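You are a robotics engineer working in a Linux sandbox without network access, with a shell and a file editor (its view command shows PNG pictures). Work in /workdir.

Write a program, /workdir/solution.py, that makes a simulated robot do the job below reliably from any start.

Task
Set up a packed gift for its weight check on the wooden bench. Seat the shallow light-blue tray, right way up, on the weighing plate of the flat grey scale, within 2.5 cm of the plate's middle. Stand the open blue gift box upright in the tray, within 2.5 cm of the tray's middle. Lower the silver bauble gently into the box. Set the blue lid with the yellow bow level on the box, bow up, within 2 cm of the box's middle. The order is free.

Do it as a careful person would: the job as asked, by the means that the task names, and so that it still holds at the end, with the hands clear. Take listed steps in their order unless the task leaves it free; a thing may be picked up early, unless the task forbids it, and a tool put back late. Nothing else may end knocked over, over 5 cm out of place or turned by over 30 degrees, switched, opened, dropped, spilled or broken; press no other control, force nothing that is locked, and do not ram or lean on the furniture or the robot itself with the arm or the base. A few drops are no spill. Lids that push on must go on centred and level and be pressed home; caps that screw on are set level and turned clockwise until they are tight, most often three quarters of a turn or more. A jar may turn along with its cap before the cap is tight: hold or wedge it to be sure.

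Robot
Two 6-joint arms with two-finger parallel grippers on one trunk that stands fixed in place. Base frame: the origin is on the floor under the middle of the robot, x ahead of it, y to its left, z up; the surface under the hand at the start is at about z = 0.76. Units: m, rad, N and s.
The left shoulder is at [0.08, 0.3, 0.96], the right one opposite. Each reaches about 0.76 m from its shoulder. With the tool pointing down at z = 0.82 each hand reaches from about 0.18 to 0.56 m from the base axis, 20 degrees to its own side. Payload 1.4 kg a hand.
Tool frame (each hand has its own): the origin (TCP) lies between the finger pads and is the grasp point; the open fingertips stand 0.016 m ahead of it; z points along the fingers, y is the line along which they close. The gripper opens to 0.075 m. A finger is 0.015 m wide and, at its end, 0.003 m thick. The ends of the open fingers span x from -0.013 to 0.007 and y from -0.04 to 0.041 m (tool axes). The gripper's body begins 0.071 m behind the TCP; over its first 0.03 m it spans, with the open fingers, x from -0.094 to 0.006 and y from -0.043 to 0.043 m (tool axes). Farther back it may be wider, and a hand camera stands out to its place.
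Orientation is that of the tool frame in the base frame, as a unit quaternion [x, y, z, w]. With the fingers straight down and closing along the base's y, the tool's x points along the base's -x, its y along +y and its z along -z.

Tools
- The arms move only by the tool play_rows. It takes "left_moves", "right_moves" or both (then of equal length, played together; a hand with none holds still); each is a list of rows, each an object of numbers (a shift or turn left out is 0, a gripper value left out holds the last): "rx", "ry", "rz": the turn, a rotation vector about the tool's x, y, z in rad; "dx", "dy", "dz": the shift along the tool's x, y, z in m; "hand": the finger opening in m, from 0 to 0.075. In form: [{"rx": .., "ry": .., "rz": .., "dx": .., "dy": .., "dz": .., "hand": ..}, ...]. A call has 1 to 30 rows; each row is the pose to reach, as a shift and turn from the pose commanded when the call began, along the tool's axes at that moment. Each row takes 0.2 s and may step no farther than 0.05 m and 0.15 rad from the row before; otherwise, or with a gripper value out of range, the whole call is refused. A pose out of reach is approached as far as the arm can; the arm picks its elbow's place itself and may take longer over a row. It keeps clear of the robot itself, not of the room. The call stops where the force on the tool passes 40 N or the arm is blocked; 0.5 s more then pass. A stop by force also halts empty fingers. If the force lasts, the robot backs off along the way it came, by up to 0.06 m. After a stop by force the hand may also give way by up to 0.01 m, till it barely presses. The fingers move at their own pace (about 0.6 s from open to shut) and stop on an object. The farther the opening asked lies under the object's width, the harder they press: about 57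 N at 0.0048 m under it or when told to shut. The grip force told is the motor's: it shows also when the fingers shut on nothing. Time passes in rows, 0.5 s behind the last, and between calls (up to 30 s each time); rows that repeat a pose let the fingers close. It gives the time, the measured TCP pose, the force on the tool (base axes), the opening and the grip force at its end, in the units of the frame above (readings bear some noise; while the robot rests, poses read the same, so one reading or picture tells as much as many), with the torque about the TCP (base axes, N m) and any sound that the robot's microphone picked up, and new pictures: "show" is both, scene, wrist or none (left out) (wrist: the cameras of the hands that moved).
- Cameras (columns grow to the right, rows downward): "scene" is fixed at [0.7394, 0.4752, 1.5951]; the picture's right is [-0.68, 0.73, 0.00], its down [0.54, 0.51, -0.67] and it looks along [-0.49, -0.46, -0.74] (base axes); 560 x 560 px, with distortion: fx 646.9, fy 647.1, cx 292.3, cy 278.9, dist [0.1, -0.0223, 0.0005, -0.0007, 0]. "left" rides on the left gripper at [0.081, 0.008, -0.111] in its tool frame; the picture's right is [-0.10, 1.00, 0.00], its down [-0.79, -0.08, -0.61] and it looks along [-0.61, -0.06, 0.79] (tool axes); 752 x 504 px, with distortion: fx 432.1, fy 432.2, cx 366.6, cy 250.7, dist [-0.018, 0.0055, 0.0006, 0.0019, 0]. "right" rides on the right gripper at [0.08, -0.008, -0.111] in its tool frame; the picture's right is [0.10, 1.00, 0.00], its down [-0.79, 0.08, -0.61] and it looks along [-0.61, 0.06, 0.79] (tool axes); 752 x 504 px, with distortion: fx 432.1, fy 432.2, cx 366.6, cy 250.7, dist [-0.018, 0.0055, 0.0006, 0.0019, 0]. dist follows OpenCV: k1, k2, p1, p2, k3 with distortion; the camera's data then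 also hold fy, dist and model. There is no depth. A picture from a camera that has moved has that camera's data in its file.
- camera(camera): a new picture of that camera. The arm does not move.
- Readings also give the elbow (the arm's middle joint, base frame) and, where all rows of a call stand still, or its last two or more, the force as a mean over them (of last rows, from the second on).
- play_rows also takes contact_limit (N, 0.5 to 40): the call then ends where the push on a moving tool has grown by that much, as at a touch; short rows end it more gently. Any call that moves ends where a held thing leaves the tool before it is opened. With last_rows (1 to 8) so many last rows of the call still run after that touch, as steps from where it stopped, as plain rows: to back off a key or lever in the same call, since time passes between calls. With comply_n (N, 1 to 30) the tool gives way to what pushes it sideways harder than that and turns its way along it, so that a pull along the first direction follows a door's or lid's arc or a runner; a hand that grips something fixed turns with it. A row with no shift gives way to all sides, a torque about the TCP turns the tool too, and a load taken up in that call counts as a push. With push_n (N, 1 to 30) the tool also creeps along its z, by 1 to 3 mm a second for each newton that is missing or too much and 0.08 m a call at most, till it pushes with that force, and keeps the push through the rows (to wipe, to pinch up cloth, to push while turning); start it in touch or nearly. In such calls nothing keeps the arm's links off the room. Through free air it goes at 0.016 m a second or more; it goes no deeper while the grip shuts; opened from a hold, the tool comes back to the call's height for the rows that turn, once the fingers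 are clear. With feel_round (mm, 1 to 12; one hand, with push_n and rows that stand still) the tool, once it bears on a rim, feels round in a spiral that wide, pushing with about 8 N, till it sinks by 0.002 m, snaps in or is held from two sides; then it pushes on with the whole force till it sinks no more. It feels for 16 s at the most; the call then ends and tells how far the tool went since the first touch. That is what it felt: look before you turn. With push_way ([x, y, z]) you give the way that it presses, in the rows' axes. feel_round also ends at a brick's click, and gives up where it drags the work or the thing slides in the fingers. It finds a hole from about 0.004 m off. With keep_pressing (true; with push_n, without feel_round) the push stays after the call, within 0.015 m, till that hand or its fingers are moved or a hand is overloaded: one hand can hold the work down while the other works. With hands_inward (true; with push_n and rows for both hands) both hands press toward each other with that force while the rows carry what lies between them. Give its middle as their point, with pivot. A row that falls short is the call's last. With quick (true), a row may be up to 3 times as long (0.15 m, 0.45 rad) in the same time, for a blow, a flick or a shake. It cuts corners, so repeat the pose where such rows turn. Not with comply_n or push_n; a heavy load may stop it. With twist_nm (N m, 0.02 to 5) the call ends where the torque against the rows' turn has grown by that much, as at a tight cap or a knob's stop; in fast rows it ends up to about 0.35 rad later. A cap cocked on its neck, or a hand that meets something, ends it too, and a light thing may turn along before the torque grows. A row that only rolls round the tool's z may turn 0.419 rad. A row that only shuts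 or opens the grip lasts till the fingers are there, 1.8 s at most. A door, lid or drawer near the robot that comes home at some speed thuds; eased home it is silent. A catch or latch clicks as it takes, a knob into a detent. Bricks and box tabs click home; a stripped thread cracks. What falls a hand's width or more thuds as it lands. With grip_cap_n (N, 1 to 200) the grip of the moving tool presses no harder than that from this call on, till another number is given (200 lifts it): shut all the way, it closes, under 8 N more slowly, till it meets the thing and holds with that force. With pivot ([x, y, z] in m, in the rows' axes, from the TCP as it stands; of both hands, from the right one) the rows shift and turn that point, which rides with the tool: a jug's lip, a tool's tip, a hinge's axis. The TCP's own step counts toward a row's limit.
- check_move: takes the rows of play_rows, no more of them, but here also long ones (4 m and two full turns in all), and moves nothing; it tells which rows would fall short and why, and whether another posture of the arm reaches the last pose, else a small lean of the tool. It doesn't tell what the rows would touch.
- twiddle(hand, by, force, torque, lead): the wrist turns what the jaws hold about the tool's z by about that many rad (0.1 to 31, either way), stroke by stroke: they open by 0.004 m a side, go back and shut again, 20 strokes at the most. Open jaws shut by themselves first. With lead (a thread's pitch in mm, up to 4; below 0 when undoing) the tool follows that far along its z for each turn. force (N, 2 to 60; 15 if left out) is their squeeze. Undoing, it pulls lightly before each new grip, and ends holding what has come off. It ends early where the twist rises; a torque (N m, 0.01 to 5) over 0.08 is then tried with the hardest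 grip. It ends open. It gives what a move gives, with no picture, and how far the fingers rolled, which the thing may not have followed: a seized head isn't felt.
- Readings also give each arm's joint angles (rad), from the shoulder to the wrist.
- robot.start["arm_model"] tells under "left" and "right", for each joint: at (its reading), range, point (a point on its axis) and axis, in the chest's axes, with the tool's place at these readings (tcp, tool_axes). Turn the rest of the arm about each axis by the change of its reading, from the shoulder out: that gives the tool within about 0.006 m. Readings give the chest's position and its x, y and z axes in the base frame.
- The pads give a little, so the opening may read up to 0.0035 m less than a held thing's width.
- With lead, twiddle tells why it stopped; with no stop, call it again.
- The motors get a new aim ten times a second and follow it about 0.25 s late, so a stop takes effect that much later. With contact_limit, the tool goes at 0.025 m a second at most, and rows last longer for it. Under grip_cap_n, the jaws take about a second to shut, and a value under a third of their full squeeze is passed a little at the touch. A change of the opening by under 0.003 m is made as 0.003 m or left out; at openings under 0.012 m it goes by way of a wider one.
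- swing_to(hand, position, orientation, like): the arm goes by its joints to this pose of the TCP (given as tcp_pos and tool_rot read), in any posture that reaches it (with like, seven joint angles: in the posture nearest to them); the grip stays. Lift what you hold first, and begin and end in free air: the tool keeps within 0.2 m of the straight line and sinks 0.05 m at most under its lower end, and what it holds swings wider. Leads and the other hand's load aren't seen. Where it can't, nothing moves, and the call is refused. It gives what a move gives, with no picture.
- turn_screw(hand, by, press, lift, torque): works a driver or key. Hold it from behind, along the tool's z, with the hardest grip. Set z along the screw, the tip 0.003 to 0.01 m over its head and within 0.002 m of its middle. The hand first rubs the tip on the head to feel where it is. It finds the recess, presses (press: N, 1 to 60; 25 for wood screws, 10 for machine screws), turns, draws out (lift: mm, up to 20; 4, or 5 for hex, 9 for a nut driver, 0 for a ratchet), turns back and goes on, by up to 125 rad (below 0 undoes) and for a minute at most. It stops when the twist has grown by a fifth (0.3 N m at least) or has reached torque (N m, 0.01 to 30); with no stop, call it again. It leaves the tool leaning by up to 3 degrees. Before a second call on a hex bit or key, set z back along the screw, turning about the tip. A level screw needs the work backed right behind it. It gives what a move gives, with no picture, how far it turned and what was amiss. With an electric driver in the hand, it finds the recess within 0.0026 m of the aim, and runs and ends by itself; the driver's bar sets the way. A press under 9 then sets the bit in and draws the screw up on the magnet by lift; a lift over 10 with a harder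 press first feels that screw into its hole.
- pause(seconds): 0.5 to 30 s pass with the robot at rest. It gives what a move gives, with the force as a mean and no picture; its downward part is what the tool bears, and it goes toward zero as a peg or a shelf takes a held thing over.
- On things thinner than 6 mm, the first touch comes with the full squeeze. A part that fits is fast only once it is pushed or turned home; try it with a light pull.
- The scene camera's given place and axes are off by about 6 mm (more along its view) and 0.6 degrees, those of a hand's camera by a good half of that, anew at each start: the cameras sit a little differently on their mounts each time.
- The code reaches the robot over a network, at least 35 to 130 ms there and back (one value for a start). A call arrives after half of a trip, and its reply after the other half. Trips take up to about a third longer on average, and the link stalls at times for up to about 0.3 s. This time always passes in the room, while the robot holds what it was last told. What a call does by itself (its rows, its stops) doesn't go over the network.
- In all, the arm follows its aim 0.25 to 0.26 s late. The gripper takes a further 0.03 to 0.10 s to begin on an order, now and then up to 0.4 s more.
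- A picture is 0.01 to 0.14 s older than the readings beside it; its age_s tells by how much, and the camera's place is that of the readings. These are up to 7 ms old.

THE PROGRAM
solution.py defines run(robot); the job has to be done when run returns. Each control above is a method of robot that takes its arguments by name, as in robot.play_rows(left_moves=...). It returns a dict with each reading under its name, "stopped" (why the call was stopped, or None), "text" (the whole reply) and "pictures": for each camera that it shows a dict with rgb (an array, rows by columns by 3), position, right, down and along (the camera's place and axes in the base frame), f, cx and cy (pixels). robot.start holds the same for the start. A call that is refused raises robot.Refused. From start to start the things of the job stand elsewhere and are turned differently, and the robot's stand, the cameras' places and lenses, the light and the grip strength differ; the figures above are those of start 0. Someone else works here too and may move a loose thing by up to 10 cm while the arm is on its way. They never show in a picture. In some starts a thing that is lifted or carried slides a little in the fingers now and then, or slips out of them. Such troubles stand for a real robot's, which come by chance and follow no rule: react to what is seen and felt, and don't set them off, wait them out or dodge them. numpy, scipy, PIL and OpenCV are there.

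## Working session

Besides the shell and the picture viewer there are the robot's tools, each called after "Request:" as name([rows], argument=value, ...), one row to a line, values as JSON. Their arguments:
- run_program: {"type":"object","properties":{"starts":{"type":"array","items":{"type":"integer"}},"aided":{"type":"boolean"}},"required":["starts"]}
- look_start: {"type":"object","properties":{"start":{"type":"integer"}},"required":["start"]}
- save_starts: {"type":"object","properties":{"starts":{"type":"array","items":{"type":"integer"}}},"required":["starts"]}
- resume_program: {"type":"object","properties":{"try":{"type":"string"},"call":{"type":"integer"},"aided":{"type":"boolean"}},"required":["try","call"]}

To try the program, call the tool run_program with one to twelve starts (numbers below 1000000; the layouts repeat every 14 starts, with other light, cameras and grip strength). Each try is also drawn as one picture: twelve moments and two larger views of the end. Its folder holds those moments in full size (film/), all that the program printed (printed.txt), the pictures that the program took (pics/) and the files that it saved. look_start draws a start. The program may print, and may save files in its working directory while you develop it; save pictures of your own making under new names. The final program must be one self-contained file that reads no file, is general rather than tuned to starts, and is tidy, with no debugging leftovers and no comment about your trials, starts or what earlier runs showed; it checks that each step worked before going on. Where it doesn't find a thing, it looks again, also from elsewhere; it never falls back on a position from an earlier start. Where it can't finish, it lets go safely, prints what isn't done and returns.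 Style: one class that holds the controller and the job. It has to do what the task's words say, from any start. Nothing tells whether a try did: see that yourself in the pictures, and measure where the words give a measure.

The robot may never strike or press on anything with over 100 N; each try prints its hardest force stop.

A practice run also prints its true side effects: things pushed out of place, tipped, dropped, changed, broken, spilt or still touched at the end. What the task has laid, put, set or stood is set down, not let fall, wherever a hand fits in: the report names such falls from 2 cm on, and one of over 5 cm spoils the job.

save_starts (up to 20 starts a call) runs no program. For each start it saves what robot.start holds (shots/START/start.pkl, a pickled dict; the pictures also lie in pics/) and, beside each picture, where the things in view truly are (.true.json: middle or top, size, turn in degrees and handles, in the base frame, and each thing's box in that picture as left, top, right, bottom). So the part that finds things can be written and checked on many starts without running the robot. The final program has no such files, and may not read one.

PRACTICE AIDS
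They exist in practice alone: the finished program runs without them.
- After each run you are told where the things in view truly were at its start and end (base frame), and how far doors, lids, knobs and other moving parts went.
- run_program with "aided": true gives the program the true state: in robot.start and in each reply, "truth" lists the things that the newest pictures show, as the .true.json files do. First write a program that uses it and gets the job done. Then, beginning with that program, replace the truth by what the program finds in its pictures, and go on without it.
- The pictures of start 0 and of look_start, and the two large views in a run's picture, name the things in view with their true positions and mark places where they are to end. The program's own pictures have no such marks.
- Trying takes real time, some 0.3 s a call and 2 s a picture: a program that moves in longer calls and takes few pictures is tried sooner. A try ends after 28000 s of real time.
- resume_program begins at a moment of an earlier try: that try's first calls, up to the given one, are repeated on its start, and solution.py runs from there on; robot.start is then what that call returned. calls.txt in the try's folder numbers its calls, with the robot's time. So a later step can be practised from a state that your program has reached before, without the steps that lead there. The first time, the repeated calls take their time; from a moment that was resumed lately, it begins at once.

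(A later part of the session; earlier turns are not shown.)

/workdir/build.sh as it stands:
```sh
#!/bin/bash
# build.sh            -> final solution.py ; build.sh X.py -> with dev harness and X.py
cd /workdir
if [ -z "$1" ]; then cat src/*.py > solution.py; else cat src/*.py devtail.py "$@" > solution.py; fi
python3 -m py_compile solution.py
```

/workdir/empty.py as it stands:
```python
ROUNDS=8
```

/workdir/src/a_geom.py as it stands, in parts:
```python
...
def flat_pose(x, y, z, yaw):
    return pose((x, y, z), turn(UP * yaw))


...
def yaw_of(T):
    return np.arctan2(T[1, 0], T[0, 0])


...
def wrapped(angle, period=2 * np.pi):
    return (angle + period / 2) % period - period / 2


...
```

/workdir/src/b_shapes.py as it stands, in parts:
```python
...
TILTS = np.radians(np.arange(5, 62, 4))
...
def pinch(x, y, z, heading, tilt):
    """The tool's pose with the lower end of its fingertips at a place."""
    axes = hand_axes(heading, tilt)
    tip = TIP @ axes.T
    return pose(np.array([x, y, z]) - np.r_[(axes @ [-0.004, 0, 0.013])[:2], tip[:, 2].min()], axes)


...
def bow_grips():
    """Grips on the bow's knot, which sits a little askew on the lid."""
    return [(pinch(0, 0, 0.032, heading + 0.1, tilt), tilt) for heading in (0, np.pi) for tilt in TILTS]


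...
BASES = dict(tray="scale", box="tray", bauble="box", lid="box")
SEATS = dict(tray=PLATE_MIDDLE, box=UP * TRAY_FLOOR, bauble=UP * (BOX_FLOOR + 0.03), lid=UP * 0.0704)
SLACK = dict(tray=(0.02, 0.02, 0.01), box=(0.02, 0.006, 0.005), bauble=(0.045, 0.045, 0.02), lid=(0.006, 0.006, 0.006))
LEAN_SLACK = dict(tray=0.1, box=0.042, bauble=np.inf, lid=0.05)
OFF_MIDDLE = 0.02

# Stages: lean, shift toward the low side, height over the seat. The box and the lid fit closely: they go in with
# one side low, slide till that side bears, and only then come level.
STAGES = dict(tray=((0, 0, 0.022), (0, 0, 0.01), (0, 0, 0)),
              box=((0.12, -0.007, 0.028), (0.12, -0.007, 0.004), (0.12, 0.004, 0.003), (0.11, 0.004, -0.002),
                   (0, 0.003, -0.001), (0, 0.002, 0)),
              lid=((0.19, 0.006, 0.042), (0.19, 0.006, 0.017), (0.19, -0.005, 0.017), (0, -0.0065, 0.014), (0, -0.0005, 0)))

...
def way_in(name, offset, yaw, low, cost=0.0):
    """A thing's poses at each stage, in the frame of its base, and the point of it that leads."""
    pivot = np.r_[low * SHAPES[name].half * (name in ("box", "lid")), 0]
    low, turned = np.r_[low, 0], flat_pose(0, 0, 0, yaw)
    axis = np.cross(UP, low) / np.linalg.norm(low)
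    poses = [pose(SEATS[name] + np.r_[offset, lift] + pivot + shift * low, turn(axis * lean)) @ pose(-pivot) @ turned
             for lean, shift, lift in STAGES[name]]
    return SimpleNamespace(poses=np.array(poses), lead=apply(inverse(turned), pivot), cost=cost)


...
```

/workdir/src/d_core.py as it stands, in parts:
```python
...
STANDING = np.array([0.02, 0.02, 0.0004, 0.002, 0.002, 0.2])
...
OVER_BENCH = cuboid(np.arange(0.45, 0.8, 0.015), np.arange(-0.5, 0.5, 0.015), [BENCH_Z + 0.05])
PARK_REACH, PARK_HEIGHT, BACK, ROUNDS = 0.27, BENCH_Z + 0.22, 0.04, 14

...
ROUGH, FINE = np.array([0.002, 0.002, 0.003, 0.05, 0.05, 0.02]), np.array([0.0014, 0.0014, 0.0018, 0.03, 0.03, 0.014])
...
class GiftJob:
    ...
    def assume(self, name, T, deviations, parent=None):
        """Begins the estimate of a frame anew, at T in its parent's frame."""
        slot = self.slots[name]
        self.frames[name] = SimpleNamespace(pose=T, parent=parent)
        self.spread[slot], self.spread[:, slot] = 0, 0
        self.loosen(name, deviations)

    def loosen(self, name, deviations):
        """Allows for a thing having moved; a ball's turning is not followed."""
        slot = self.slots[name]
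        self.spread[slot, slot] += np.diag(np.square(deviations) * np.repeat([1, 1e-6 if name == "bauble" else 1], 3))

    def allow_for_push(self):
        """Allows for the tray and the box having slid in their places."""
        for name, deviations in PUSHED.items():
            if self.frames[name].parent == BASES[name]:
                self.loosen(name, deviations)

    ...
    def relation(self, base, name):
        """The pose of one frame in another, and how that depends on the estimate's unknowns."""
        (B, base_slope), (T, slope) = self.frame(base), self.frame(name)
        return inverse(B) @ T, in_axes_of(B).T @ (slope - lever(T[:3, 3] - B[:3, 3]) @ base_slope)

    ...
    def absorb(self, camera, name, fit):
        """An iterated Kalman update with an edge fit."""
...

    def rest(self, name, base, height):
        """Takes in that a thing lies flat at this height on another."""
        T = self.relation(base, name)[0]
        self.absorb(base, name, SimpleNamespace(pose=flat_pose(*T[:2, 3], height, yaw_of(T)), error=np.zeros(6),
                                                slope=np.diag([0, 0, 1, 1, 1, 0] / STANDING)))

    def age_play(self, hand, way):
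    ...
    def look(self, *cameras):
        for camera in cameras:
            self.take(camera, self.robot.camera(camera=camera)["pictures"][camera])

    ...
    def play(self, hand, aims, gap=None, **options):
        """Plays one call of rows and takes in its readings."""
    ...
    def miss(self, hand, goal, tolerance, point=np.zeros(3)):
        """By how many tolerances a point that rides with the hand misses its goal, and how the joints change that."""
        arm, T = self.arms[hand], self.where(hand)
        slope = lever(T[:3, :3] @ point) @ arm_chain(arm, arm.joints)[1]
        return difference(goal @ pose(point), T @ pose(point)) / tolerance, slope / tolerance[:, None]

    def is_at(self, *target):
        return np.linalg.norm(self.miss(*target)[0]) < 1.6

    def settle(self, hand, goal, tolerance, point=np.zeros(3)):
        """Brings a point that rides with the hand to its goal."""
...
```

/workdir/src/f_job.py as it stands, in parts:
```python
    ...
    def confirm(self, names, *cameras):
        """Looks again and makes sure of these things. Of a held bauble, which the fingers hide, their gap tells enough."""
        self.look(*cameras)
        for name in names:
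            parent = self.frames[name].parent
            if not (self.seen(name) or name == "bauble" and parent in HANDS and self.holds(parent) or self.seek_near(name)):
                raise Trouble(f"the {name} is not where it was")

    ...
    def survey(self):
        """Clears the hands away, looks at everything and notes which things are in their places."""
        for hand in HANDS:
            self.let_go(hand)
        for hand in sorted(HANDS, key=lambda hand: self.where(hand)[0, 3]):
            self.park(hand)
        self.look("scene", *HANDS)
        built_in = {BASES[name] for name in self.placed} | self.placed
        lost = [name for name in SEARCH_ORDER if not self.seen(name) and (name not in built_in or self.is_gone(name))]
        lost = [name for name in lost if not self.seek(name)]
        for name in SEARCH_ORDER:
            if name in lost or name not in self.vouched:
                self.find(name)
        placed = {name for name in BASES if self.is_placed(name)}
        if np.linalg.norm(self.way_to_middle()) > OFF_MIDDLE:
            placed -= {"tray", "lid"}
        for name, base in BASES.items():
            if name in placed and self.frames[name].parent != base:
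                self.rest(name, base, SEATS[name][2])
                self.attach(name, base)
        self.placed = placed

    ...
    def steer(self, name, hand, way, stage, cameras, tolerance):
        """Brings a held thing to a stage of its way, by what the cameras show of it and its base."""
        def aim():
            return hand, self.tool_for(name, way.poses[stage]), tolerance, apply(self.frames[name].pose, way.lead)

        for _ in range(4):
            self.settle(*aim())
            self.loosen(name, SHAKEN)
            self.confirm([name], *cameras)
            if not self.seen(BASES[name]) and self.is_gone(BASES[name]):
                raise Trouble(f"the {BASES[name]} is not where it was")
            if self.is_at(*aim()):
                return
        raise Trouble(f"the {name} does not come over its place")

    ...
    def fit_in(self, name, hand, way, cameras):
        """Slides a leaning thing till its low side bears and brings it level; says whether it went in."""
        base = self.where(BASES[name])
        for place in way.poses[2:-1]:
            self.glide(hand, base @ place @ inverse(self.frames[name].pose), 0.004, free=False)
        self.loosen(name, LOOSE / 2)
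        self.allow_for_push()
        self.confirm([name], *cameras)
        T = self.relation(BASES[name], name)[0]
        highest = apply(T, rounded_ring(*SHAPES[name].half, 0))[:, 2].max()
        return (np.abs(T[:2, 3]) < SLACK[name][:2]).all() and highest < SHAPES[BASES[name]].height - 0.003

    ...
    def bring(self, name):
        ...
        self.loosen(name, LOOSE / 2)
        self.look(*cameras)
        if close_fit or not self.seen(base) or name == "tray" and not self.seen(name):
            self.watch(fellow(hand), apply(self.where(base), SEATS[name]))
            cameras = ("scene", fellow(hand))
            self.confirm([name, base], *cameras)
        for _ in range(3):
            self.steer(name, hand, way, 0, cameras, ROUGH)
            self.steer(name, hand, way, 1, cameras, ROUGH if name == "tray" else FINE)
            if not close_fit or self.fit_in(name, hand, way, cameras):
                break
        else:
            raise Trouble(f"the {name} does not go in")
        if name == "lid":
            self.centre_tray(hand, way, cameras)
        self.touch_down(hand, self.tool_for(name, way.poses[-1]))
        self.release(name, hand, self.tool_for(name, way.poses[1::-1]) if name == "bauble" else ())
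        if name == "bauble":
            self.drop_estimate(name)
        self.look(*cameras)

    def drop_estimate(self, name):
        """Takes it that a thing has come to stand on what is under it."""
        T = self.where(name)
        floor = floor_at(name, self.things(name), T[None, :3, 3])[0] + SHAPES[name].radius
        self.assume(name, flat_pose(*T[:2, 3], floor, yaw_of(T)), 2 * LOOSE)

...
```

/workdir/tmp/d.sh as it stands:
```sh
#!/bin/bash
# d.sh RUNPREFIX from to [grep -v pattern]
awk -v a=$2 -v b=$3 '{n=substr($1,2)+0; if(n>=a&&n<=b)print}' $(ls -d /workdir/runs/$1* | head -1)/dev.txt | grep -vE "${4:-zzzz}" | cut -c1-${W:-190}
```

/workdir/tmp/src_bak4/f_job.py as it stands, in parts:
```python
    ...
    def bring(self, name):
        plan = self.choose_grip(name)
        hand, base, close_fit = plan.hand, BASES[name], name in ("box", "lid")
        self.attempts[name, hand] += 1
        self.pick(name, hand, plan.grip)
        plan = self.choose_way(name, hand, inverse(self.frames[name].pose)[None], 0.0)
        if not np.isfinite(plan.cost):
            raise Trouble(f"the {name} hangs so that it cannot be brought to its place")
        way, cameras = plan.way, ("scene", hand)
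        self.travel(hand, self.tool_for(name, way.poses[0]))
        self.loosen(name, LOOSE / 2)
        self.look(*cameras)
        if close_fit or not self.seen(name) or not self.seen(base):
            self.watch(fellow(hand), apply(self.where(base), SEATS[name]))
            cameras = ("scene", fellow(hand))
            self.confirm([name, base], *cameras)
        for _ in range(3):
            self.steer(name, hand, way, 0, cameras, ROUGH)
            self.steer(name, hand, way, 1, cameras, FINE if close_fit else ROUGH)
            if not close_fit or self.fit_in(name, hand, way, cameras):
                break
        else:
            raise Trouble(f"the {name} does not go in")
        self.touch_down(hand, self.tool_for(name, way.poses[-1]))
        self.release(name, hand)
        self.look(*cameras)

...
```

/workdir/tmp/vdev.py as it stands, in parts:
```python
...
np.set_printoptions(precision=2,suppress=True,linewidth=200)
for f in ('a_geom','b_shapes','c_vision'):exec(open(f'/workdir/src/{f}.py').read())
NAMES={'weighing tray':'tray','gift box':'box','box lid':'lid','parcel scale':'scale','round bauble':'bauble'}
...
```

```bash
cd /workdir; grep -E 'PLAN|PICK|WAY|SAY|SURVEY|FIT_IN|CENTRE|placed' runs/028_start39/dev.txt | grep -vE 'PLAN none' | cut -c1-170; W=190 tmp/d.sh 028_start39 215 245 'PLAN'
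```

```text
#0 SURVEY
#5 placed set()
#8 PLAN tray left tilt 17>17 hd -90>-90 at [-68.   8.] seat [ 0. -5.  0.] c0.46
#8 PLAN tray left tilt 17>17 hd -90>-90 at [-68.   8.] seat [ 0. -5.  0.] c0.50
#8 PLAN tray left tilt 21>21 hd -90>-90 at [-68.   9.] seat [ 0. -5.  0.] c0.51
#8 PLAN tray left tilt 21>21 hd -90>-0 at [-8. 84.] seat [ 0. -5.  0.] c0.39
#8 PLAN tray right tilt 37>37 hd 90>-0 at [-11. -83.] seat [ 0. -5.  0.] c0.68
#8 PLAN tray left tilt 21>21 hd -90>-0 at [-8. 84.] seat [ 0. -5.  0.] c0.39
#8 PLAN tray left tilt 21>21 hd -90>-0 at [-8. 84.] seat [ 0. -5.  0.] c0.76
#8 PLAN tray left tilt 21>21 hd -0>-0 at [-8. 84.] seat [ 0. -5.  0.] c0.39
#8 PLAN tray left tilt 21>21 hd -90>-0 at [-8. 84.] seat [ 0. -5.  0.] c0.41
#8 PLAN tray left tilt 21>21 hd -90>-0 at [-8. 84.] seat [ 0. -5.  0.] c0.79
#8 PLAN tray left tilt 21>21 hd -0>-0 at [-8. 84.] seat [ 0. -5.  0.] c0.39
#8 PLAN tray left tilt 17>17 hd -90>-90 at [-68.   8.] seat [ 0. -5.  0.] c0.52
#8 PICK tray left [333.6 184.4 783.3]
#26 SURVEY
#31 placed set()
#31 PLAN tray left tilt 17>17 hd -90>-90 at [-68.   8.] seat [ 0. -5.  0.] c0.77
#31 PICK tray left [252.4 168.4 782.9]
#39 SAY Trouble: the tray is not where it was.
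#39 SURVEY
#44 placed set()
#44 PLAN tray left tilt 17>17 hd 0>0 at [-8. 83.] seat [ 0. -5.  0.] c1.05
#44 PICK tray left [330.2 328.  783.4]
#57 WAY tilt 17 hd 0 seat [ 0. -5.  0.] c0.16
#58 SAY Trouble: the left arm did not finish its move (stopped in row 11 (left hand): the held thing left the tool; the commanded pose is now the measured one).
#58 SURVEY
#64 placed set()
#64 PLAN tray left tilt 37>37 hd -90>-90 at [-69.  11.] seat [ 0. -5.  0.] c1.93
#64 PICK tray left [266.6 204.8 781. ]
#80 WAY tilt 37 hd -90 seat [ 0. -5.  0.] c0.00
#102 SURVEY
#107 placed {'tray'} tray [ 1.1 -2.7 -0.2] 0.0
#107 PLAN box right tilt 29>29 hd 19>0 at [-10. -64.] seat [-2.  2.  0.] c0.56
#107 PICK box right [ 616.  -275.4  848.3]
#132 WAY tilt 29 hd 0 seat [-3.  2.  0.] c0.04
#151 FIT_IN box True
#157 SURVEY
#163 placed {'box', 'tray'} box [-2.2  0.6 -0.4] 0.0 tray [ 1.5 -4.4  0.4] 0.3
#163 PLAN bauble left tilt 25>33 hd -10>0 at [-8.  0.] seat [0. 0. 0.] c4.00
#163 PICK bauble left [582.2 126.9 795.4]
#186 WAY tilt 33 hd 0 seat [0. 0. 0.] c3.33
#211 SURVEY
#216 placed {'box', 'tray', 'bauble'} box [-2.   0.8 -0.6] 0.4 tray [ 1.1 -4.5  0.5] 0.3 bauble [0.8 1.5 0. ] 0.0
#219 PLAN lid left tilt 45>45 hd -84>6 at [-12.  -1.] seat [-1. -1.  0.] c0.92
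#219 PLAN lid left tilt 45>45 hd -84>6 at [-12.  -1.] seat [-1. -1.  0.] c0.92
#219 PLAN lid left tilt 45>45 hd -84>6 at [-12.  -1.] seat [-1. -1.  0.] c0.92
#219 PLAN lid left tilt 45>45 hd -84>6 at [-12.  -1.] seat [-1. -1.  0.] c0.92
#219 PLAN lid right tilt 37>37 hd 96>6 at [-11.  -1.] seat [ 1. -1.  0.] c0.73
#219 PLAN lid right tilt 37>37 hd 96>6 at [-11.  -1.] seat [ 1. -1.  0.] c0.73
#219 PLAN lid right tilt 37>37 hd 96>6 at [-11.  -1.] seat [ 1. -1.  0.] c0.73
#219 PICK lid right [305.5 -64.7 812.1]
#238 SURVEY
#243 placed {'box', 'tray', 'bauble'} box [-1.5  1.4 -0.9] 0.7 tray [ 1.5 -4.3  0.9] 0.6 bauble [0.8 1.3 0. ] 0.2
#246 PLAN lid left tilt 45>45 hd -84>6 at [-12.  -1.] seat [-1. -1.  0.] c0.93
#246 PLAN lid left tilt 45>45 hd -84>6 at [-12.  -1.] seat [-1. -1.  0.] c0.93
#246 PLAN lid left tilt 45>45 hd -84>6 at [-12.  -1.] seat [-1. -1.  0.] c0.93
#246 PLAN lid left tilt 45>45 hd -84>6 at [-12.  -1.] seat [-1. -1.  0.] c0.93
#246 PLAN lid right tilt 33>33 hd 96>6 at [-10.  -1.] seat [ 1. -1.  0.] c1.02
#246 PLAN lid right tilt 33>33 hd 96>6 at [-10.  -1.] seat [ 1. -1.  0.] c1.02
#246 PICK lid right [306.1 -65.7 812.3]
#269 SURVEY
#274 placed {'box', 'tray', 'bauble'} box [-1.3  1.7 -0.8] 1.0 tray [ 1.6 -4.   1. ] 0.8 bauble [ 0.7  1.1 -0. ] 0.2
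#274 SAY Not in place: lid.
#215 look left pic 103  lid:82/0/1.00/0.92/s0 tray:34/0/1.00/0.90/s5 box:29/0/1.00/0.96/s1 scale:60/0/1.00/0.83/s3
#216 look right pic 104  lid:135/0/0.98/0.98/s5 tray:25/0/1.00/0.93/s4 box:28/0/1.00/0.98/s8 scale:63/0/1.00/0.84/s4
#216    truth tray [0.553, -0.021, 0.784] [0.778, 0.79] -90.0 0 est [544.1 -31.3 778.7] yaw 90.1 lean 0.3
#216    truth box [0.553, -0.023, 0.828] [0.78, 0.877] -90.0 0 est [543.3 -33.3 780.1] yaw 90.2 lean 0.0
#216    truth bauble [0.55, -0.022, 0.821] [0.78, 0.863] -83.0 8 est [541.9 -32.5 814.1] yaw 9.8 lean 0.0
#216    truth lid [0.31, -0.051, 0.786] [0.76, 0.812] 146.0 0 est [301.  -62.4 759.9] yaw 146.7 lean 0.1
#216    truth scale [0.54, -0.02, 0.769] [0.76, 0.778] -90.0 0 est [530.6 -30.2 760.2] yaw -89.7 lean 0.1
#216 placed {'box', 'tray', 'bauble'} box [-2.   0.8 -0.6] 0.4 tray [ 1.1 -4.5  0.5] 0.3 bauble [0.8 1.5 0. ] 0.0
#217 look scene pic 105  lid:55/0/1.00/0.97/s0 tray:29/0/0.85/0.93/s1 box:64/0/0.97/0.95/s3 scale:28/0/1.00/0.71/s0 bauble:28/0/0.78/0.85/s1
#218 look left pic 106  lid:82/0/1.00/0.92/s1 tray:34/0/1.00/0.90/s4 box:29/0/1.00/0.96/s1 scale:60/0/1.00/0.84/s1
#219 look right pic 107  lid:137/0/0.99/0.98/s2 tray:25/0/1.00/0.93/s2 box:28/0/1.00/0.98/s3 scale:63/0/1.00/0.84/s4
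#219 PICK lid right [305.5 -64.7 812.1]
#221 glide right 329 to [309. -66. 882.] top 981 err [ 3.3 -0.6  1.3 -0.3  0.2 -0.4] F [-3.2, -1.5, -0.1] gap 0.0461
#222 look scene pic 108  lid:47/0/0.98/0.98/s0 tray:29/0/0.85/0.93/s1 box:64/0/0.97/0.96/s3 scale:43/0/1.00/0.73/s1 bauble:27/0/0.75/0.88/s0
#223 look right pic 109  lid:162/0/0.98/0.98/s12
#223    truth lid [0.31, -0.051, 0.786] [0.76, 0.812] 146.0 0 est [299.8 -61.3 759.9] yaw 146.6 lean 0.1
#224 glide right 44 to [304. -64. 842.] top 883 err [-0.1  0.4 -0.3  0.1  0.2  0.2] F [0.4, -1.0, 0.9] gap 0.0461
#224 settle 1 calls miss 0.3 [ 0.1 -0.4  0.3 -0.1 -0.2 -0.2]
#225 look scene pic 110  lid:45/0/1.00/0.98/s0 tray:30/0/0.88/0.93/s1 box:64/0/0.97/0.96/s3 scale:28/0/1.00/0.73/s0 bauble:26/0/0.72/0.84/s1
#226 look right pic 111  lid:165/0/0.97/0.97/s9
#226    truth lid [0.31, -0.051, 0.786] [0.76, 0.812] 146.0 0 est [299.6 -61.  759.9] yaw 146.6 lean 0.1
#227 settle 1 calls miss 0.7 [ 1.1 -0.5  0.8 -0.3 -0.1 -0.1]
#228 look scene pic 112  lid:45/0/1.00/0.98/s0 tray:30/0/0.88/0.93/s1 box:64/0/0.97/0.95/s2 scale:28/0/1.00/0.72/s0 bauble:28/0/0.78/0.87/s0
#229 look right pic 113  lid:135/2/0.79/0.97/s11
#229    truth lid [0.31, -0.051, 0.786] [0.76, 0.812] 146.0 0 est [299.4 -61.1 759.9] yaw 146.5 lean 0.1
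#230 glide right 30 to [304. -63. 812.] top 842 err [-0.6  1.   0.3  0.1  0.2  0.1] F [0.6, -0.5, 1.8] gap 0.0461
#230 settle 1 calls miss 0.9 [ 0.6 -1.  -0.3 -0.1 -0.2 -0.1]
#231 look scene pic 114  lid:41/0/0.98/0.98/s0 tray:29/0/0.85/0.93/s0 box:64/0/0.97/0.95/s2 scale:28/0/1.00/0.71/s0 bauble:28/0/0.78/0.86/s0
#232 look right pic 115  lid:123/0/0.70/0.87/s3
#232    truth lid [0.31, -0.051, 0.786] [0.76, 0.812] 146.0 0 est [299.3 -61.2 759.9] yaw 146.5 lean 0.1
#233 fingers right 0.0 {'grip_cap_n': 25} -> 0.0173 23.5 
#234 glide right 20 to [304. -63. 831.] top 831 err [ 0.1 -0.7 -1.7  0.1 -0.  -0.1] F [0.9, 0.6, -2.7] gap 0.0182
#235 look scene pic 116  lid:44/0/0.98/0.98/s2 tray:28/0/0.82/0.93/s0 box:64/0/0.97/0.95/s2 scale:28/0/1.00/0.72/s0 bauble:29/0/0.81/0.89/s1
#236 look right pic 117  lid:134/11/0.71/0.93/s184
#236    truth lid [0.312, -0.053, 0.786] [0.76, 0.812] 144.0 0 est [302.2 -62.9 760.9] yaw 144.3 lean 0.5
#236    in hand [ 2.6 -1.  18.8  0.3 -0.   2.1]
#237 fingers right 0.0372 {} -> 0.0371 0.0 
#238 glide right 15 to [305. -63. 847.] top 847 err [-0.4 -0.4  1.2 -0.1  0.1 -0. ] F [2.1, 1.8, -2.8] gap 0.0371
#238 SURVEY
#240 glide right 342 to [ 270. -270.  980.] top 980 err [-0.9  1.4  0.7  0.3  0.1 -0. ] F [-1.0, 0.9, -1.3] gap 0.0751
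#241 look scene pic 118  lid:55/0/1.00/0.98/s0 tray:30/0/0.88/0.93/s1 box:63/0/0.97/0.95/s1 scale:42/0/0.98/0.71/s1 bauble:28/0/0.78/0.85/s1
#242 look left pic 119  lid:79/0/0.97/0.92/s1 tray:34/0/1.00/0.90/s2 box:32/0/1.00/0.96/s5 scale:59/0/0.97/0.86/s5
#243 look right pic 120  lid:144/0/0.99/0.98/s2 tray:26/0/1.00/0.91/s2 box:28/0/1.00/0.98/s4 scale:55/0/0.98/0.83/s3
#243    truth tray [0.553, -0.021, 0.784] [0.778, 0.79] -90.0 0 est [542.9 -31.  779. ] yaw 89.9 lean 0.6
#243    truth box [0.553, -0.023, 0.828] [0.78, 0.877] -90.0 0 est [541.5 -32.5 780.2] yaw 90.1 lean 0.2
#243    truth bauble [0.55, -0.022, 0.821] [0.78, 0.863] -83.0 8 est [540.3 -31.8 814.2] yaw 9.8 lean 0.0
#243    truth lid [0.312, -0.053, 0.786] [0.76, 0.812] 144.0 0 est [301.6 -63.3 760.1] yaw 144.4 lean 0.2
#243    truth scale [0.54, -0.02, 0.769] [0.76, 0.778] -90.0 0 est [529.1 -29.5 760.2] yaw -89.9 lean 0.1
#243 placed {'box', 'tray', 'bauble'} box [-1.5  1.4 -0.9] 0.7 tray [ 1.5 -4.3  0.9] 0.6 bauble [0.8 1.3 0. ] 0.2
#244 look scene pic 121  lid:55/0/1.00/0.98/s0 tray:29/0/0.85/0.93/s1 box:64/0/0.97/0.95/s2 scale:28/0/1.00/0.71/s0 bauble:29/0/0.81/0.87/s0
#245 look left pic 122  lid:79/0/0.97/0.92/s1 tray:34/0/1.00/0.90/s2 box:33/0/1.00/0.96/s3 scale:59/0/0.97/0.85/s4
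```

```bash
cd /workdir; W=200 tmp/d.sh 028_start33 185 262 'PLAN none|truth (scale|bauble)'
```

```text
#185 look scene pic 87  lid:50/0/0.94/0.97/s7 (tray:15/0/0.83/0.93) (box:15/0/0.56/0.45) scale:44/0/1.00/0.51/s2 (bauble:6/0/1.00/0.40)
#186 look right pic 88  lid:57/0/0.89/0.48/s2 tray:23/0/0.96/0.88/s2 box:116/0/0.97/0.93/s1 scale:46/0/1.00/0.72/s3
#186    truth lid [0.649, 0.043, 0.935] [0.891, 0.979] -179.0 11 est [651.7  37.8 909.4] yaw -179.2 lean 10.9
#186    in hand [ 0.5  1.5  1.1  0.4 -0.   0.5]
#187 settle 1 calls miss 0.6 [-0.6  0.  -0.6 -0.8  1.  -0.2]
#188 look scene pic 89  lid:49/0/0.96/0.95/s0 (tray:19/0/0.83/0.93) (box:15/1/0.56/0.70) scale:43/0/0.98/0.55/s1 (bauble:8/0/1.00/0.40)
#189 look right pic 90  lid:58/0/0.91/0.52/s2 tray:32/0/0.97/0.88/s2 box:118/0/0.99/0.95/s1 scale:46/0/1.00/0.70/s2
#189    truth lid [0.648, 0.04, 0.937] [0.893, 0.982] -179.0 11 est [651.1  34.7 911.4] yaw -179.4 lean 11.1
#189    in hand [ 0.7  1.8  0.9  0.3 -0.   0.6]
#196 settle 7 calls miss 1.1 [ 0.   1.  -0.9  0.8 -0.4  0.2]
#197 look scene pic 91  lid:46/0/0.96/0.96/s3 tray:21/0/0.88/0.93/s0 (box:11/0/0.42/0.73) scale:42/0/0.98/0.71/s1
#198 look right pic 92  lid:56/0/0.92/0.46/s1 tray:22/0/0.96/0.88/s2 box:101/0/0.98/0.83/s2 scale:46/0/1.00/0.72/s4
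#198    truth lid [0.647, 0.037, 0.913] [0.868, 0.957] -179.0 11 est [649.   31.7 886.6] yaw -179.8 lean 11.0
#198    in hand [-0.   0.8  1.   0.3  0.   0.8]
#199 settle 1 calls miss 0.8 [ 0.4  0.3 -0.5  1.  -0.5 -0. ]
#200 look scene pic 93  lid:47/0/0.96/0.95/s2 tray:24/0/0.86/0.93/s1 (box:12/0/0.46/0.83) scale:42/0/0.98/0.72/s1
#201 look right pic 94  lid:54/0/0.90/0.44/s0 tray:21/0/0.91/0.88/s1 box:102/0/0.99/0.79/s2 scale:46/0/1.00/0.73/s3
#201    truth lid [0.648, 0.039, 0.912] [0.868, 0.957] -179.0 11 est [649.5  33.4 886.4] yaw -179.5 lean 11.1
#201    in hand [-0.6 -0.1  1.1  0.4  0.   1. ]
#202 glide left 16 to [643.  28. 930.] top 931 err [-0.5  1.2 -0.4  0.1  0.2  0.2] F [-5.7, 4.3, -0.5] gap 0.017
#204 glide left 30 to [652.  19. 910.] top 929 err [ 2.   0.3  1.5 -0.2 -0.4  0.1] F [-3.6, 3.6, -0.2] gap 0.017
#205 look scene pic 95  lid:45/3/0.97/0.93/s3 tray:26/0/0.96/0.80/s6 scale:45/0/1.00/0.30/s8
#206 look right pic 96  lid:50/0/0.90/0.82/s1 tray:35/0/1.00/0.88/s4 box:64/0/1.00/0.98/s2 scale:43/0/1.00/0.70/s7
#206    truth lid [0.669, 0.026, 0.891] [0.864, 0.918] -179.0 1 est [668.1  24.2 864.6] yaw -179.6 lean 0.3
#206    in hand [1.  2.7 1.7 0.2 0.1 0.8]
#206 FIT_IN lid True
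#206 CENTRE before [-9.7 -2.2 -0. ]
#206 CENTRE after [-9.7 -2.2 -0. ]
#207 glide left 17 to [654.  20. 895.] top 912 err [ 1.3  0.5  3.  -0.2 -0.4  0. ] F [-2.6, 1.6, 1.4] gap 0.017
#208 fingers left 0.036000000000000004 {} -> 0.0363 0.1 
#209 glide left 32 to [656.  19. 929.] top 929 err [ 2.1  0.7  0.3 -0.2 -0.3  0.1] F [-6.2, 4.2, -2.0] gap 0.0363
#210 look scene pic 97  lid:46/0/0.96/0.98/s1 tray:38/2/0.88/0.56/s7 (scale:44/0/0.96/0.25)
#211 look right pic 98  lid:36/3/0.96/0.78/s2 scale:43/0/0.96/0.69/s5
#211 SURVEY
#213 glide right 321 to [ 270. -270.  980.] top 980 err [ 0.6  0.3 -1.  -0.3 -0.4  0.2] F [-2.6, -0.7, -4.5] gap 0.0744
#215 glide left 472 to [270. 270. 980.] top 980 err [ 1.2  0.4  0.2 -0.1 -0.6  0. ] F [-0.8, 0.3, -2.9] gap 0.0751
#216 look scene pic 99  lid:58/0/1.00/0.98/s2 tray:34/3/0.74/0.79/s1 scale:60/0/0.88/0.28/s9
#217 look left pic 100  box:23/0/1.00/0.97/s7 scale:33/0/0.92/0.82/s2
#218 look right pic 101  (box:7/0/1.00/0.92) (scale:16/0/1.00/0.25)
#218    truth tray [0.669, 0.032, 0.784] [0.778, 0.79] -89.0 0 est [677.6  29.8 778.4] yaw 90.6 lean 0.1
#218    truth box [0.671, 0.025, 0.828] [0.78, 0.877] 91.0 0 est [676.6  17.8 779.5] yaw 91.1 lean 0.1
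#218    truth lid [0.671, 0.025, 0.877] [0.851, 0.903] -179.0 0 est [669.3  24.  850.5] yaw -179.3 lean 0.2
#218 placed {'box', 'bauble'} box [-11.9   1.2  -0.9] 0.1 bauble [ -1.1 -11.4  -0. ] 0.2
#218 PLAN lid right tilt 61>61 hd 6>7 at [-13.  -2.] seat [ 1. -1.  0.] c1.52
#218 PICK lid right [656.2  22.4 894.8]
#220 glide right 462 to [621.  18. 944.] top 980 err [ 1.7 -1.4  2.1  0.3  0.2 -0.2] F [-6.6, -4.4, -1.2] gap 0.0455
#221 look scene pic 102  lid:51/0/0.98/0.97/s1 (tray:37/3/0.80/0.20) scale:54/0/0.90/0.32/s9
#222 look right pic 103  lid:154/8/0.92/0.92/s5
#222    truth lid [0.671, 0.025, 0.877] [0.851, 0.903] -179.0 0 est [669.2  24.  850.7] yaw -179.3 lean 0.4
#223 glide right 38 to [656.  22. 925.] top 945 err [ 0.4 -0.4  3.2  0.2 -0.5  0.1] F [-7.4, -4.2, -0.2] gap 0.0455
#225 settle 3 calls miss 0.6 [ 1.  -0.5 -0.1 -0.5  0.2 -0.1]
#226 look scene pic 104  lid:44/0/0.98/0.94/s1 (tray:36/3/0.78/0.20) scale:45/0/0.96/0.30/s8
#227 look right pic 105  lid:182/5/0.86/0.80/s4
#227    truth lid [0.671, 0.025, 0.877] [0.851, 0.903] -179.0 0 est [669.1  23.9 850.7] yaw -179.4 lean 0.4
#228 glide right 30 to [656.  22. 895.] top 925 err [-1.3  0.3 -2.7 -0.   0.3  0.1] F [-8.7, -6.1, 0.6] gap 0.0455
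#229 settle 2 calls miss 0.8 [-0.9 -0.3 -0.3 -0.2  0.4 -0.1]
#230 look scene pic 106  lid:41/0/0.95/0.97/s1 (tray:36/3/0.78/0.20) scale:44/0/0.98/0.25/s7
#231 look right pic 107  lid:80/5/0.93/0.90/s3
#231    truth lid [0.671, 0.025, 0.877] [0.851, 0.903] -179.0 0 est [669.2  24.  850.7] yaw -179.4 lean 0.4
#232 fingers right 0.0 {'grip_cap_n': 25} -> 0.0174 25.1 
#233 glide right 20 to [657.  23. 915.] top 915 err [-1.1 -1.2 -3.7 -0.2  0.4 -0. ] F [-0.8, 0.2, -2.2] gap 0.017
#234 look scene pic 108  lid:43/0/0.98/0.97/s1 (tray:39/3/0.85/0.20) scale:46/0/0.98/0.40/s7
#235 look right pic 109  lid:79/3/0.95/0.90/s2
#235    truth lid [0.669, 0.024, 0.892] [0.865, 0.919] -179.0 1 est [668.   21.9 867. ] yaw -179.4 lean 0.6
#235    in hand [-1.2 -1.7  1.1  0.2  0.9 -0. ]
#235 WAY tilt 62 hd 7 seat [ 1. -1.  0.] c0.22
#236 glide right 25 to [656.  22. 937.] top 937 err [-0.5 -1.8  1.4  0.1  0.1 -0.1] F [-2.0, -0.3, -2.1] gap 0.017
#237 glide right 30 to [651.   5. 954.] top 954 err [ 1.4 -1.1 -1.5 -0.4  0.5 -0.1] F [9.3, 5.4, 0.0] gap 0.017
#238 look scene pic 110  lid:67/1/0.99/0.98/s1 (tray:39/3/0.83/0.20) scale:48/0/1.00/0.40/s6
#239 look right pic 111  lid:97/5/0.93/0.90/s2
#240 glide left 260 to [ 502.  173. 1033.] top 1033 err [-0.6 -0.9 -0.9  0.3  0.4  0.5] F [-3.9, 1.1, -2.1] gap 0.0751
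#241 look scene pic 112  lid:67/1/0.99/0.98/s1 (tray:34/3/0.72/0.20) scale:47/0/0.98/0.40/s6
#242 look left pic 113  lid:57/3/0.89/0.82/s5 (tray:14/2/0.64/0.88) (box:101/17/0.91/0.96) scale:25/0/0.96/0.71/s1 (bauble:15/0/0.94/0.81)
#242 seek_near box False
#242    truth box [0.668, 0.022, 0.828] [0.78, 0.877] 91.0 0 est [676.3  18.1 779.5] yaw 91.1 lean 0.1
#242    truth lid [0.668, 0.009, 0.934] [0.891, 0.977] -179.0 10 est [670.1   9.8 908.5] yaw -179.6 lean 10.3
#242    in hand [-1.2 -1.5  0.9  0.1  0.7  0.1]
#242    rel lid [-8.1  6.  58.6] yaw -0.8 lean 10.2 doubt 2.5
#242 SAY Trouble: the box is not where it was.
#242 SURVEY
#243 glide left 261 to [270. 270. 980.] top 1033 err [ 1.6 -0.1  1.2 -0.7 -0.2 -0.1] F [0.5, -1.3, 1.7] gap 0.0751
#244 glide right 38 to [657.  24. 926.] top 952 err [ 0.9  0.4  1.   0.1 -0.3 -0.1] F [-5.4, -4.1, 0.2] gap 0.017
#245 glide right 6 to [658.  24. 921.] top 927 err [ 0.  -0.2  1.3  0.  -0.1  0. ] F [2.1, 0.6, 2.3] gap 0.017
#246 fingers right 0.036000000000000004 {} -> 0.0363 0.1 
#247 glide right 33 to [658.  24. 954.] top 954 err [ 0.9 -0.1  9.9  0.7 -0.9  0.1] F [-1.4, -2.0, -2.8] gap 0.0363
#249 glide right 495 to [ 270. -270.  980.] top 980 err [-0.2  0.6 -3.6  0.1  0.3  0.1] F [-2.4, 0.9, -2.4] gap 0.0751
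#250 look scene pic 114  lid:58/0/0.98/0.98/s18 tray:37/3/0.82/0.40/s1 scale:59/0/0.89/0.38/s7
#251 look left pic 115  (tray:13/0/0.93/0.91) box:34/0/0.97/0.93/s4 scale:33/0/0.92/0.80/s4
#252 look right pic 116  (box:16/0/0.82/0.88) (scale:16/0/1.00/0.88)
#252    truth tray [0.669, 0.032, 0.784] [0.778, 0.79] -89.0 0 est [677.5  29.8 778.3] yaw 90.4 lean 0.3
#252    truth box [0.668, 0.022, 0.828] [0.78, 0.877] 91.0 0 est [673.4  15.7 778.1] yaw 91.3 lean 0.7
#252    truth lid [0.678, 0.029, 0.901] [0.847, 0.954] 179.0 17 est [673.1  21.7 876. ] yaw 178.4 lean 9.0
#252 placed {'box', 'bauble'} box [-14.1   4.2  -2.1] 0.4 bauble [ -1.1 -11.4  -0. ] 0.1
#253 look scene pic 117  lid:61/0/1.00/0.98/s6 (tray:35/2/0.80/0.10) (box:5/0/0.83/0.49) scale:57/0/0.86/0.38/s7
#254 look left pic 118  (tray:10/0/0.71/0.91) box:34/0/0.97/0.93/s2 scale:23/0/0.85/0.81/s1
#255 look right pic 119  (box:17/0/0.83/0.83) (scale:16/0/1.00/0.63)
#255 SAY Trouble: no hand can bring the lid to its place.
#255 SURVEY
#256 look scene pic 120  lid:61/0/1.00/0.98/s3 (tray:35/2/0.80/0.24) (box:5/0/0.83/0.47) scale:58/0/0.88/0.49/s7
#257 look left pic 121  (tray:11/0/0.73/0.91) box:32/0/1.00/0.93/s2 scale:28/0/0.97/0.79/s1
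#258 look right pic 122  (box:16/0/0.78/0.83) (scale:16/0/1.00/0.88)
#258    truth tray [0.669, 0.032, 0.784] [0.778, 0.79] -89.0 0 est [677.4  30.  778.3] yaw 90.4 lean 0.3
#258    truth box [0.668, 0.022, 0.828] [0.78, 0.877] 91.0 0 est [672.   16.4 778.4] yaw 91.0 lean 0.8
#258    truth lid [0.678, 0.029, 0.901] [0.847, 0.954] 179.0 17 est [672.3  21.7 876.3] yaw 178.8 lean 11.8
#258 placed {'box', 'bauble'} box [-13.5   5.4  -1.9] 0.5 bauble [ -1.1 -11.4  -0. ] 0.1
#259 look scene pic 123  lid:61/0/1.00/0.98/s2 (tray:37/2/0.84/0.23) scale:59/0/0.89/0.49/s6
#260 look left pic 124  (tray:11/0/0.73/0.91) box:32/0/1.00/0.93/s1 scale:25/0/0.86/0.79/s1
#261 look right pic 125  (box:18/0/0.88/0.80) (scale:16/0/1.00/0.88)
#261 SAY Trouble: no hand can bring the lid to its place.
#261 SURVEY
#262 look scene pic 126  lid:61/0/1.00/0.98/s2 (tray:35/2/0.80/0.22) scale:59/0/0.89/0.49/s6
```

```bash
cd /workdir; cp -r src tmp/src_bak7; python3 - <<'EOF'
import re
def sub(path, old, new, count=1):
    s=open(path).read(); assert s.count(old)>=1, (path, old); open(path,'w').write(s.replace(old,new,count))
b,d,e,f=('src/%s.py'%n for n in ('b_shapes','d_core','e_plan','f_job'))
sub(b,'''    return [(pinch(0, 0, 0.032, heading + 0.1, tilt), tilt) for heading in (0, np.pi) for tilt in TILTS]''',
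'''    return [(pinch(0, 0, 0.032, heading + 0.1, tilt), tilt) for heading in (0, np.pi) for tilt in np.radians(np.arange(5, 82, 4))]''')
sub(b,'''SLACK = dict(tray=(0.02, 0.02, 0.01), box=(0.02, 0.006, 0.005), bauble=(0.045, 0.045, 0.02), lid=(0.006, 0.006, 0.006))''',
'''SLACK = dict(tray=(0.02, 0.02, 0.01), box=(0.02, 0.006, 0.005), bauble=(0.045, 0.045, 0.02), lid=(0.015, 0.015, 0.006))''')
sub(b,'''OFF_MIDDLE = 0.02
''','''OFF_MIDDLE = 0.02

# The play (m, rad) that a thing has in its place, and how far off the middle a close-fitting one may seem while it goes in.
FREE = np.inf
PLAY = dict(tray=(FREE, FREE, 0.0004, 0.002, 0.002, FREE), box=(FREE, 0.0015, 0.0004, 0.002, 0.002, 0.02),
            bauble=(FREE, FREE, 0.0004, FREE, FREE, FREE), lid=(0.0015, 0.0015, FREE, FREE, FREE, 0.02))
CLOSE_FIT = dict(box=(0.02, 0.006), lid=(0.006, 0.006))
''')
sub(b,'''(name in ("box", "lid")), 0]''','''(name in CLOSE_FIT), 0]''')
sub(d,'''                self.loosen(name, deviations)

    def attach''','''                self.loosen(name, deviations)
                self.seat(name)

    def attach''')
sub(d,'''    def rest(self, name, base, height):
        """Takes in that a thing lies flat at this height on another."""
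        T = self.relation(base, name)[0]
        self.absorb(base, name, SimpleNamespace(pose=flat_pose(*T[:2, 3], height, yaw_of(T)), error=np.zeros(6),
                                                slope=np.diag([0, 0, 1, 1, 1, 0] / STANDING)))
''','''    def seat(self, name):
        """Takes in that a thing sits in its place, which leaves it little play."""
        yaw = yaw_of(self.relation(BASES[name], name)[0])
        square = flat_pose(*SEATS[name], yaw - wrapped(yaw, np.pi / 2))
        self.absorb(BASES[name], name, SimpleNamespace(pose=square, error=np.zeros(6), slope=np.diag(np.reciprocal(PLAY[name]))))
''')
sub(d,'BENCH_Z + 0.22, 0.04, 14','BENCH_Z + 0.22, 0.04, 20')
sub(d,'''    def is_at(self, *target):
        return np.linalg.norm(self.miss(*target)[0]) < 1.6
''','''    def is_at(self, *target, leeway=1.6):
        return np.linalg.norm(self.miss(*target)[0]) < leeway
''')
sub(f,'XXXX' if 0 else '''                self.rest(name, base, SEATS[name][2])
''','''                self.seat(name)
''')
sub(f,'''        for _ in range(4):
            self.settle(*aim())''','''        for leeway in (1.6, 1.6, 2.0, 2.4, 2.8):
            self.settle(*aim())''')
sub(f,'''            if self.is_at(*aim()):''','''            if self.is_at(*aim(), leeway=leeway):''')
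sub(f,'''(np.abs(T[:2, 3]) < SLACK[name][:2]).all()''','''(np.abs(T[:2, 3]) < CLOSE_FIT[name]).all()''')
sub(f,'''            self.allow_for_push()
            self.confirm(["lid"], *cameras)''','''            self.allow_for_push()
            self.seat("lid")
            self.confirm(["lid"], *cameras)''')
sub(f,'''name in ("box", "lid")''','''name in CLOSE_FIT''')
sub(f,'''ROUGH if name == "tray" else FINE''','''FINE if close_fit else ROUGH''')
sub(f,'''            self.drop_estimate(name)
        self.look(*cameras)''','''            self.drop_estimate(name)
        if name == "lid":
            self.seat(name)
        self.look(*cameras)''')
EOF
echo "ROUNDS=12" > empty.py; ./build.sh empty.py; grep -n "SURVEY" runs/028_start33/dev.txt; ls runs/028_start33/state*
```

```text
9:#0 SURVEY
64:#41 SURVEY
146:#102 SURVEY
205:#156 SURVEY
282:#211 SURVEY
328:#242 SURVEY
348:#255 SURVEY
362:#261 SURVEY
376:#267 SURVEY
runs/028_start33/state000.pkl
runs/028_start33/state041.pkl
runs/028_start33/state102.pkl
runs/028_start33/state156.pkl
runs/028_start33/state211.pkl
runs/028_start33/state242.pkl
runs/028_start33/state255.pkl
runs/028_start33/state261.pkl
runs/028_start33/state267.pkl
```

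```bash
cd /workdir; printf "ROUNDS=6\nRESUME=('028_start33',255)\n" > exp1.py; ./build.sh exp1.py; sed -n 250,260p runs/028_start33/calls.txt
```

```text
250 571.7 s camera
251 572.8 s camera
252 573.9 s camera
253 575.9 s camera
254 577.1 s camera
255 578.3 s camera
256 582.2 s camera
257 583.5 s camera
258 584.6 s camera
259 586.6 s camera
260 587.8 s camera
```

Request:
resume_program(try="028_start33", call=255, aided=true)

```text
start 33: the program ran to its end; ended at 1573 s after 438 calls; force stops 0; side effects: none; picture: runs/029_start33/film.png
truly, at the start (base frame, m): weighing tray middle [0.377, 0.213, 0.766], turned -90.0 degrees; parcel scale pan top [0.658, 0.03, 0.778], turned -90.0 degrees; gift box middle [0.511, -0.213, 0.808], turned 80.0 degrees; weighing tray floor top [0.377, 0.213, 0.762], turned -90.0 degrees; round bauble middle [0.661, 0.183, 0.797], turned 105.0 degrees; gift box top [0.511, -0.213, 0.764], turned 80.0 degrees; box lid middle [0.418, 0.032, 0.786], turned 173.0 degrees; stock card middle [0.625, -0.4, 0.76], turned -87.0 degrees; tall glitter penguin middle [0.682, 0.401, 0.942], turned -98.0 degrees; parcel scale tare button middle [0.554, -0.025, 0.779], slid to -0.0 (shut 0.0, open 0.002); ink pad middle [0.75, -0.33, 0.768], turned -90.0 degrees; parcel scale middle [0.64, 0.03, 0.769], turned -90.0 degrees
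truly, at the end (base frame, m): weighing tray middle [0.769, 0.008, 0.78], turned -90.0 degrees; parcel scale pan top [0.658, 0.03, 0.778], turned -90.0 degrees; gift box middle [0.78, -0.004, 0.823], turned 89.0 degrees; round bauble middle [0.814, 0.0, 0.807], turned 99.0 degrees; box lid middle [0.748, -0.003, 0.886], turned 178.0 degrees; parcel scale tare button middle [0.554, -0.025, 0.779], slid to -0.0 (shut 0.0, open 0.002); stock card middle [0.625, -0.4, 0.76], turned -87.0 degrees; tall glitter penguin middle [0.682, 0.401, 0.942], turned -98.0 degrees
truly, parts that move: parcel scale tare button slides from 0 (shut) to 2 (open) mm: -0 at the start, -0 to -0 on the way, -0 at the end; top right bench drawer slides from 0 (shut) to 420 (open) mm: 0 at the start, 0 to 0 on the way, 0 at the end; printer switch turns from 9 (shut) to -9 (open) degrees: 9 at the start, 9 to 9 on the way, 9 at the end; print key slides from 0 (shut) to 2 (open) mm: -0 at the start, -0 to -0 on the way, -0 at the end; printer lid turns from 0 (shut) to 100 (open) degrees: -0 at the start, -0 to -0 on the way, -0 at the end; turntable plate turns from 0 (shut) to 360 (open) degrees: -0 at the start, -0 to -0 on the way, -0 at the end
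Trouble: the lid does not go in.
Not in place: tray, lid.
```

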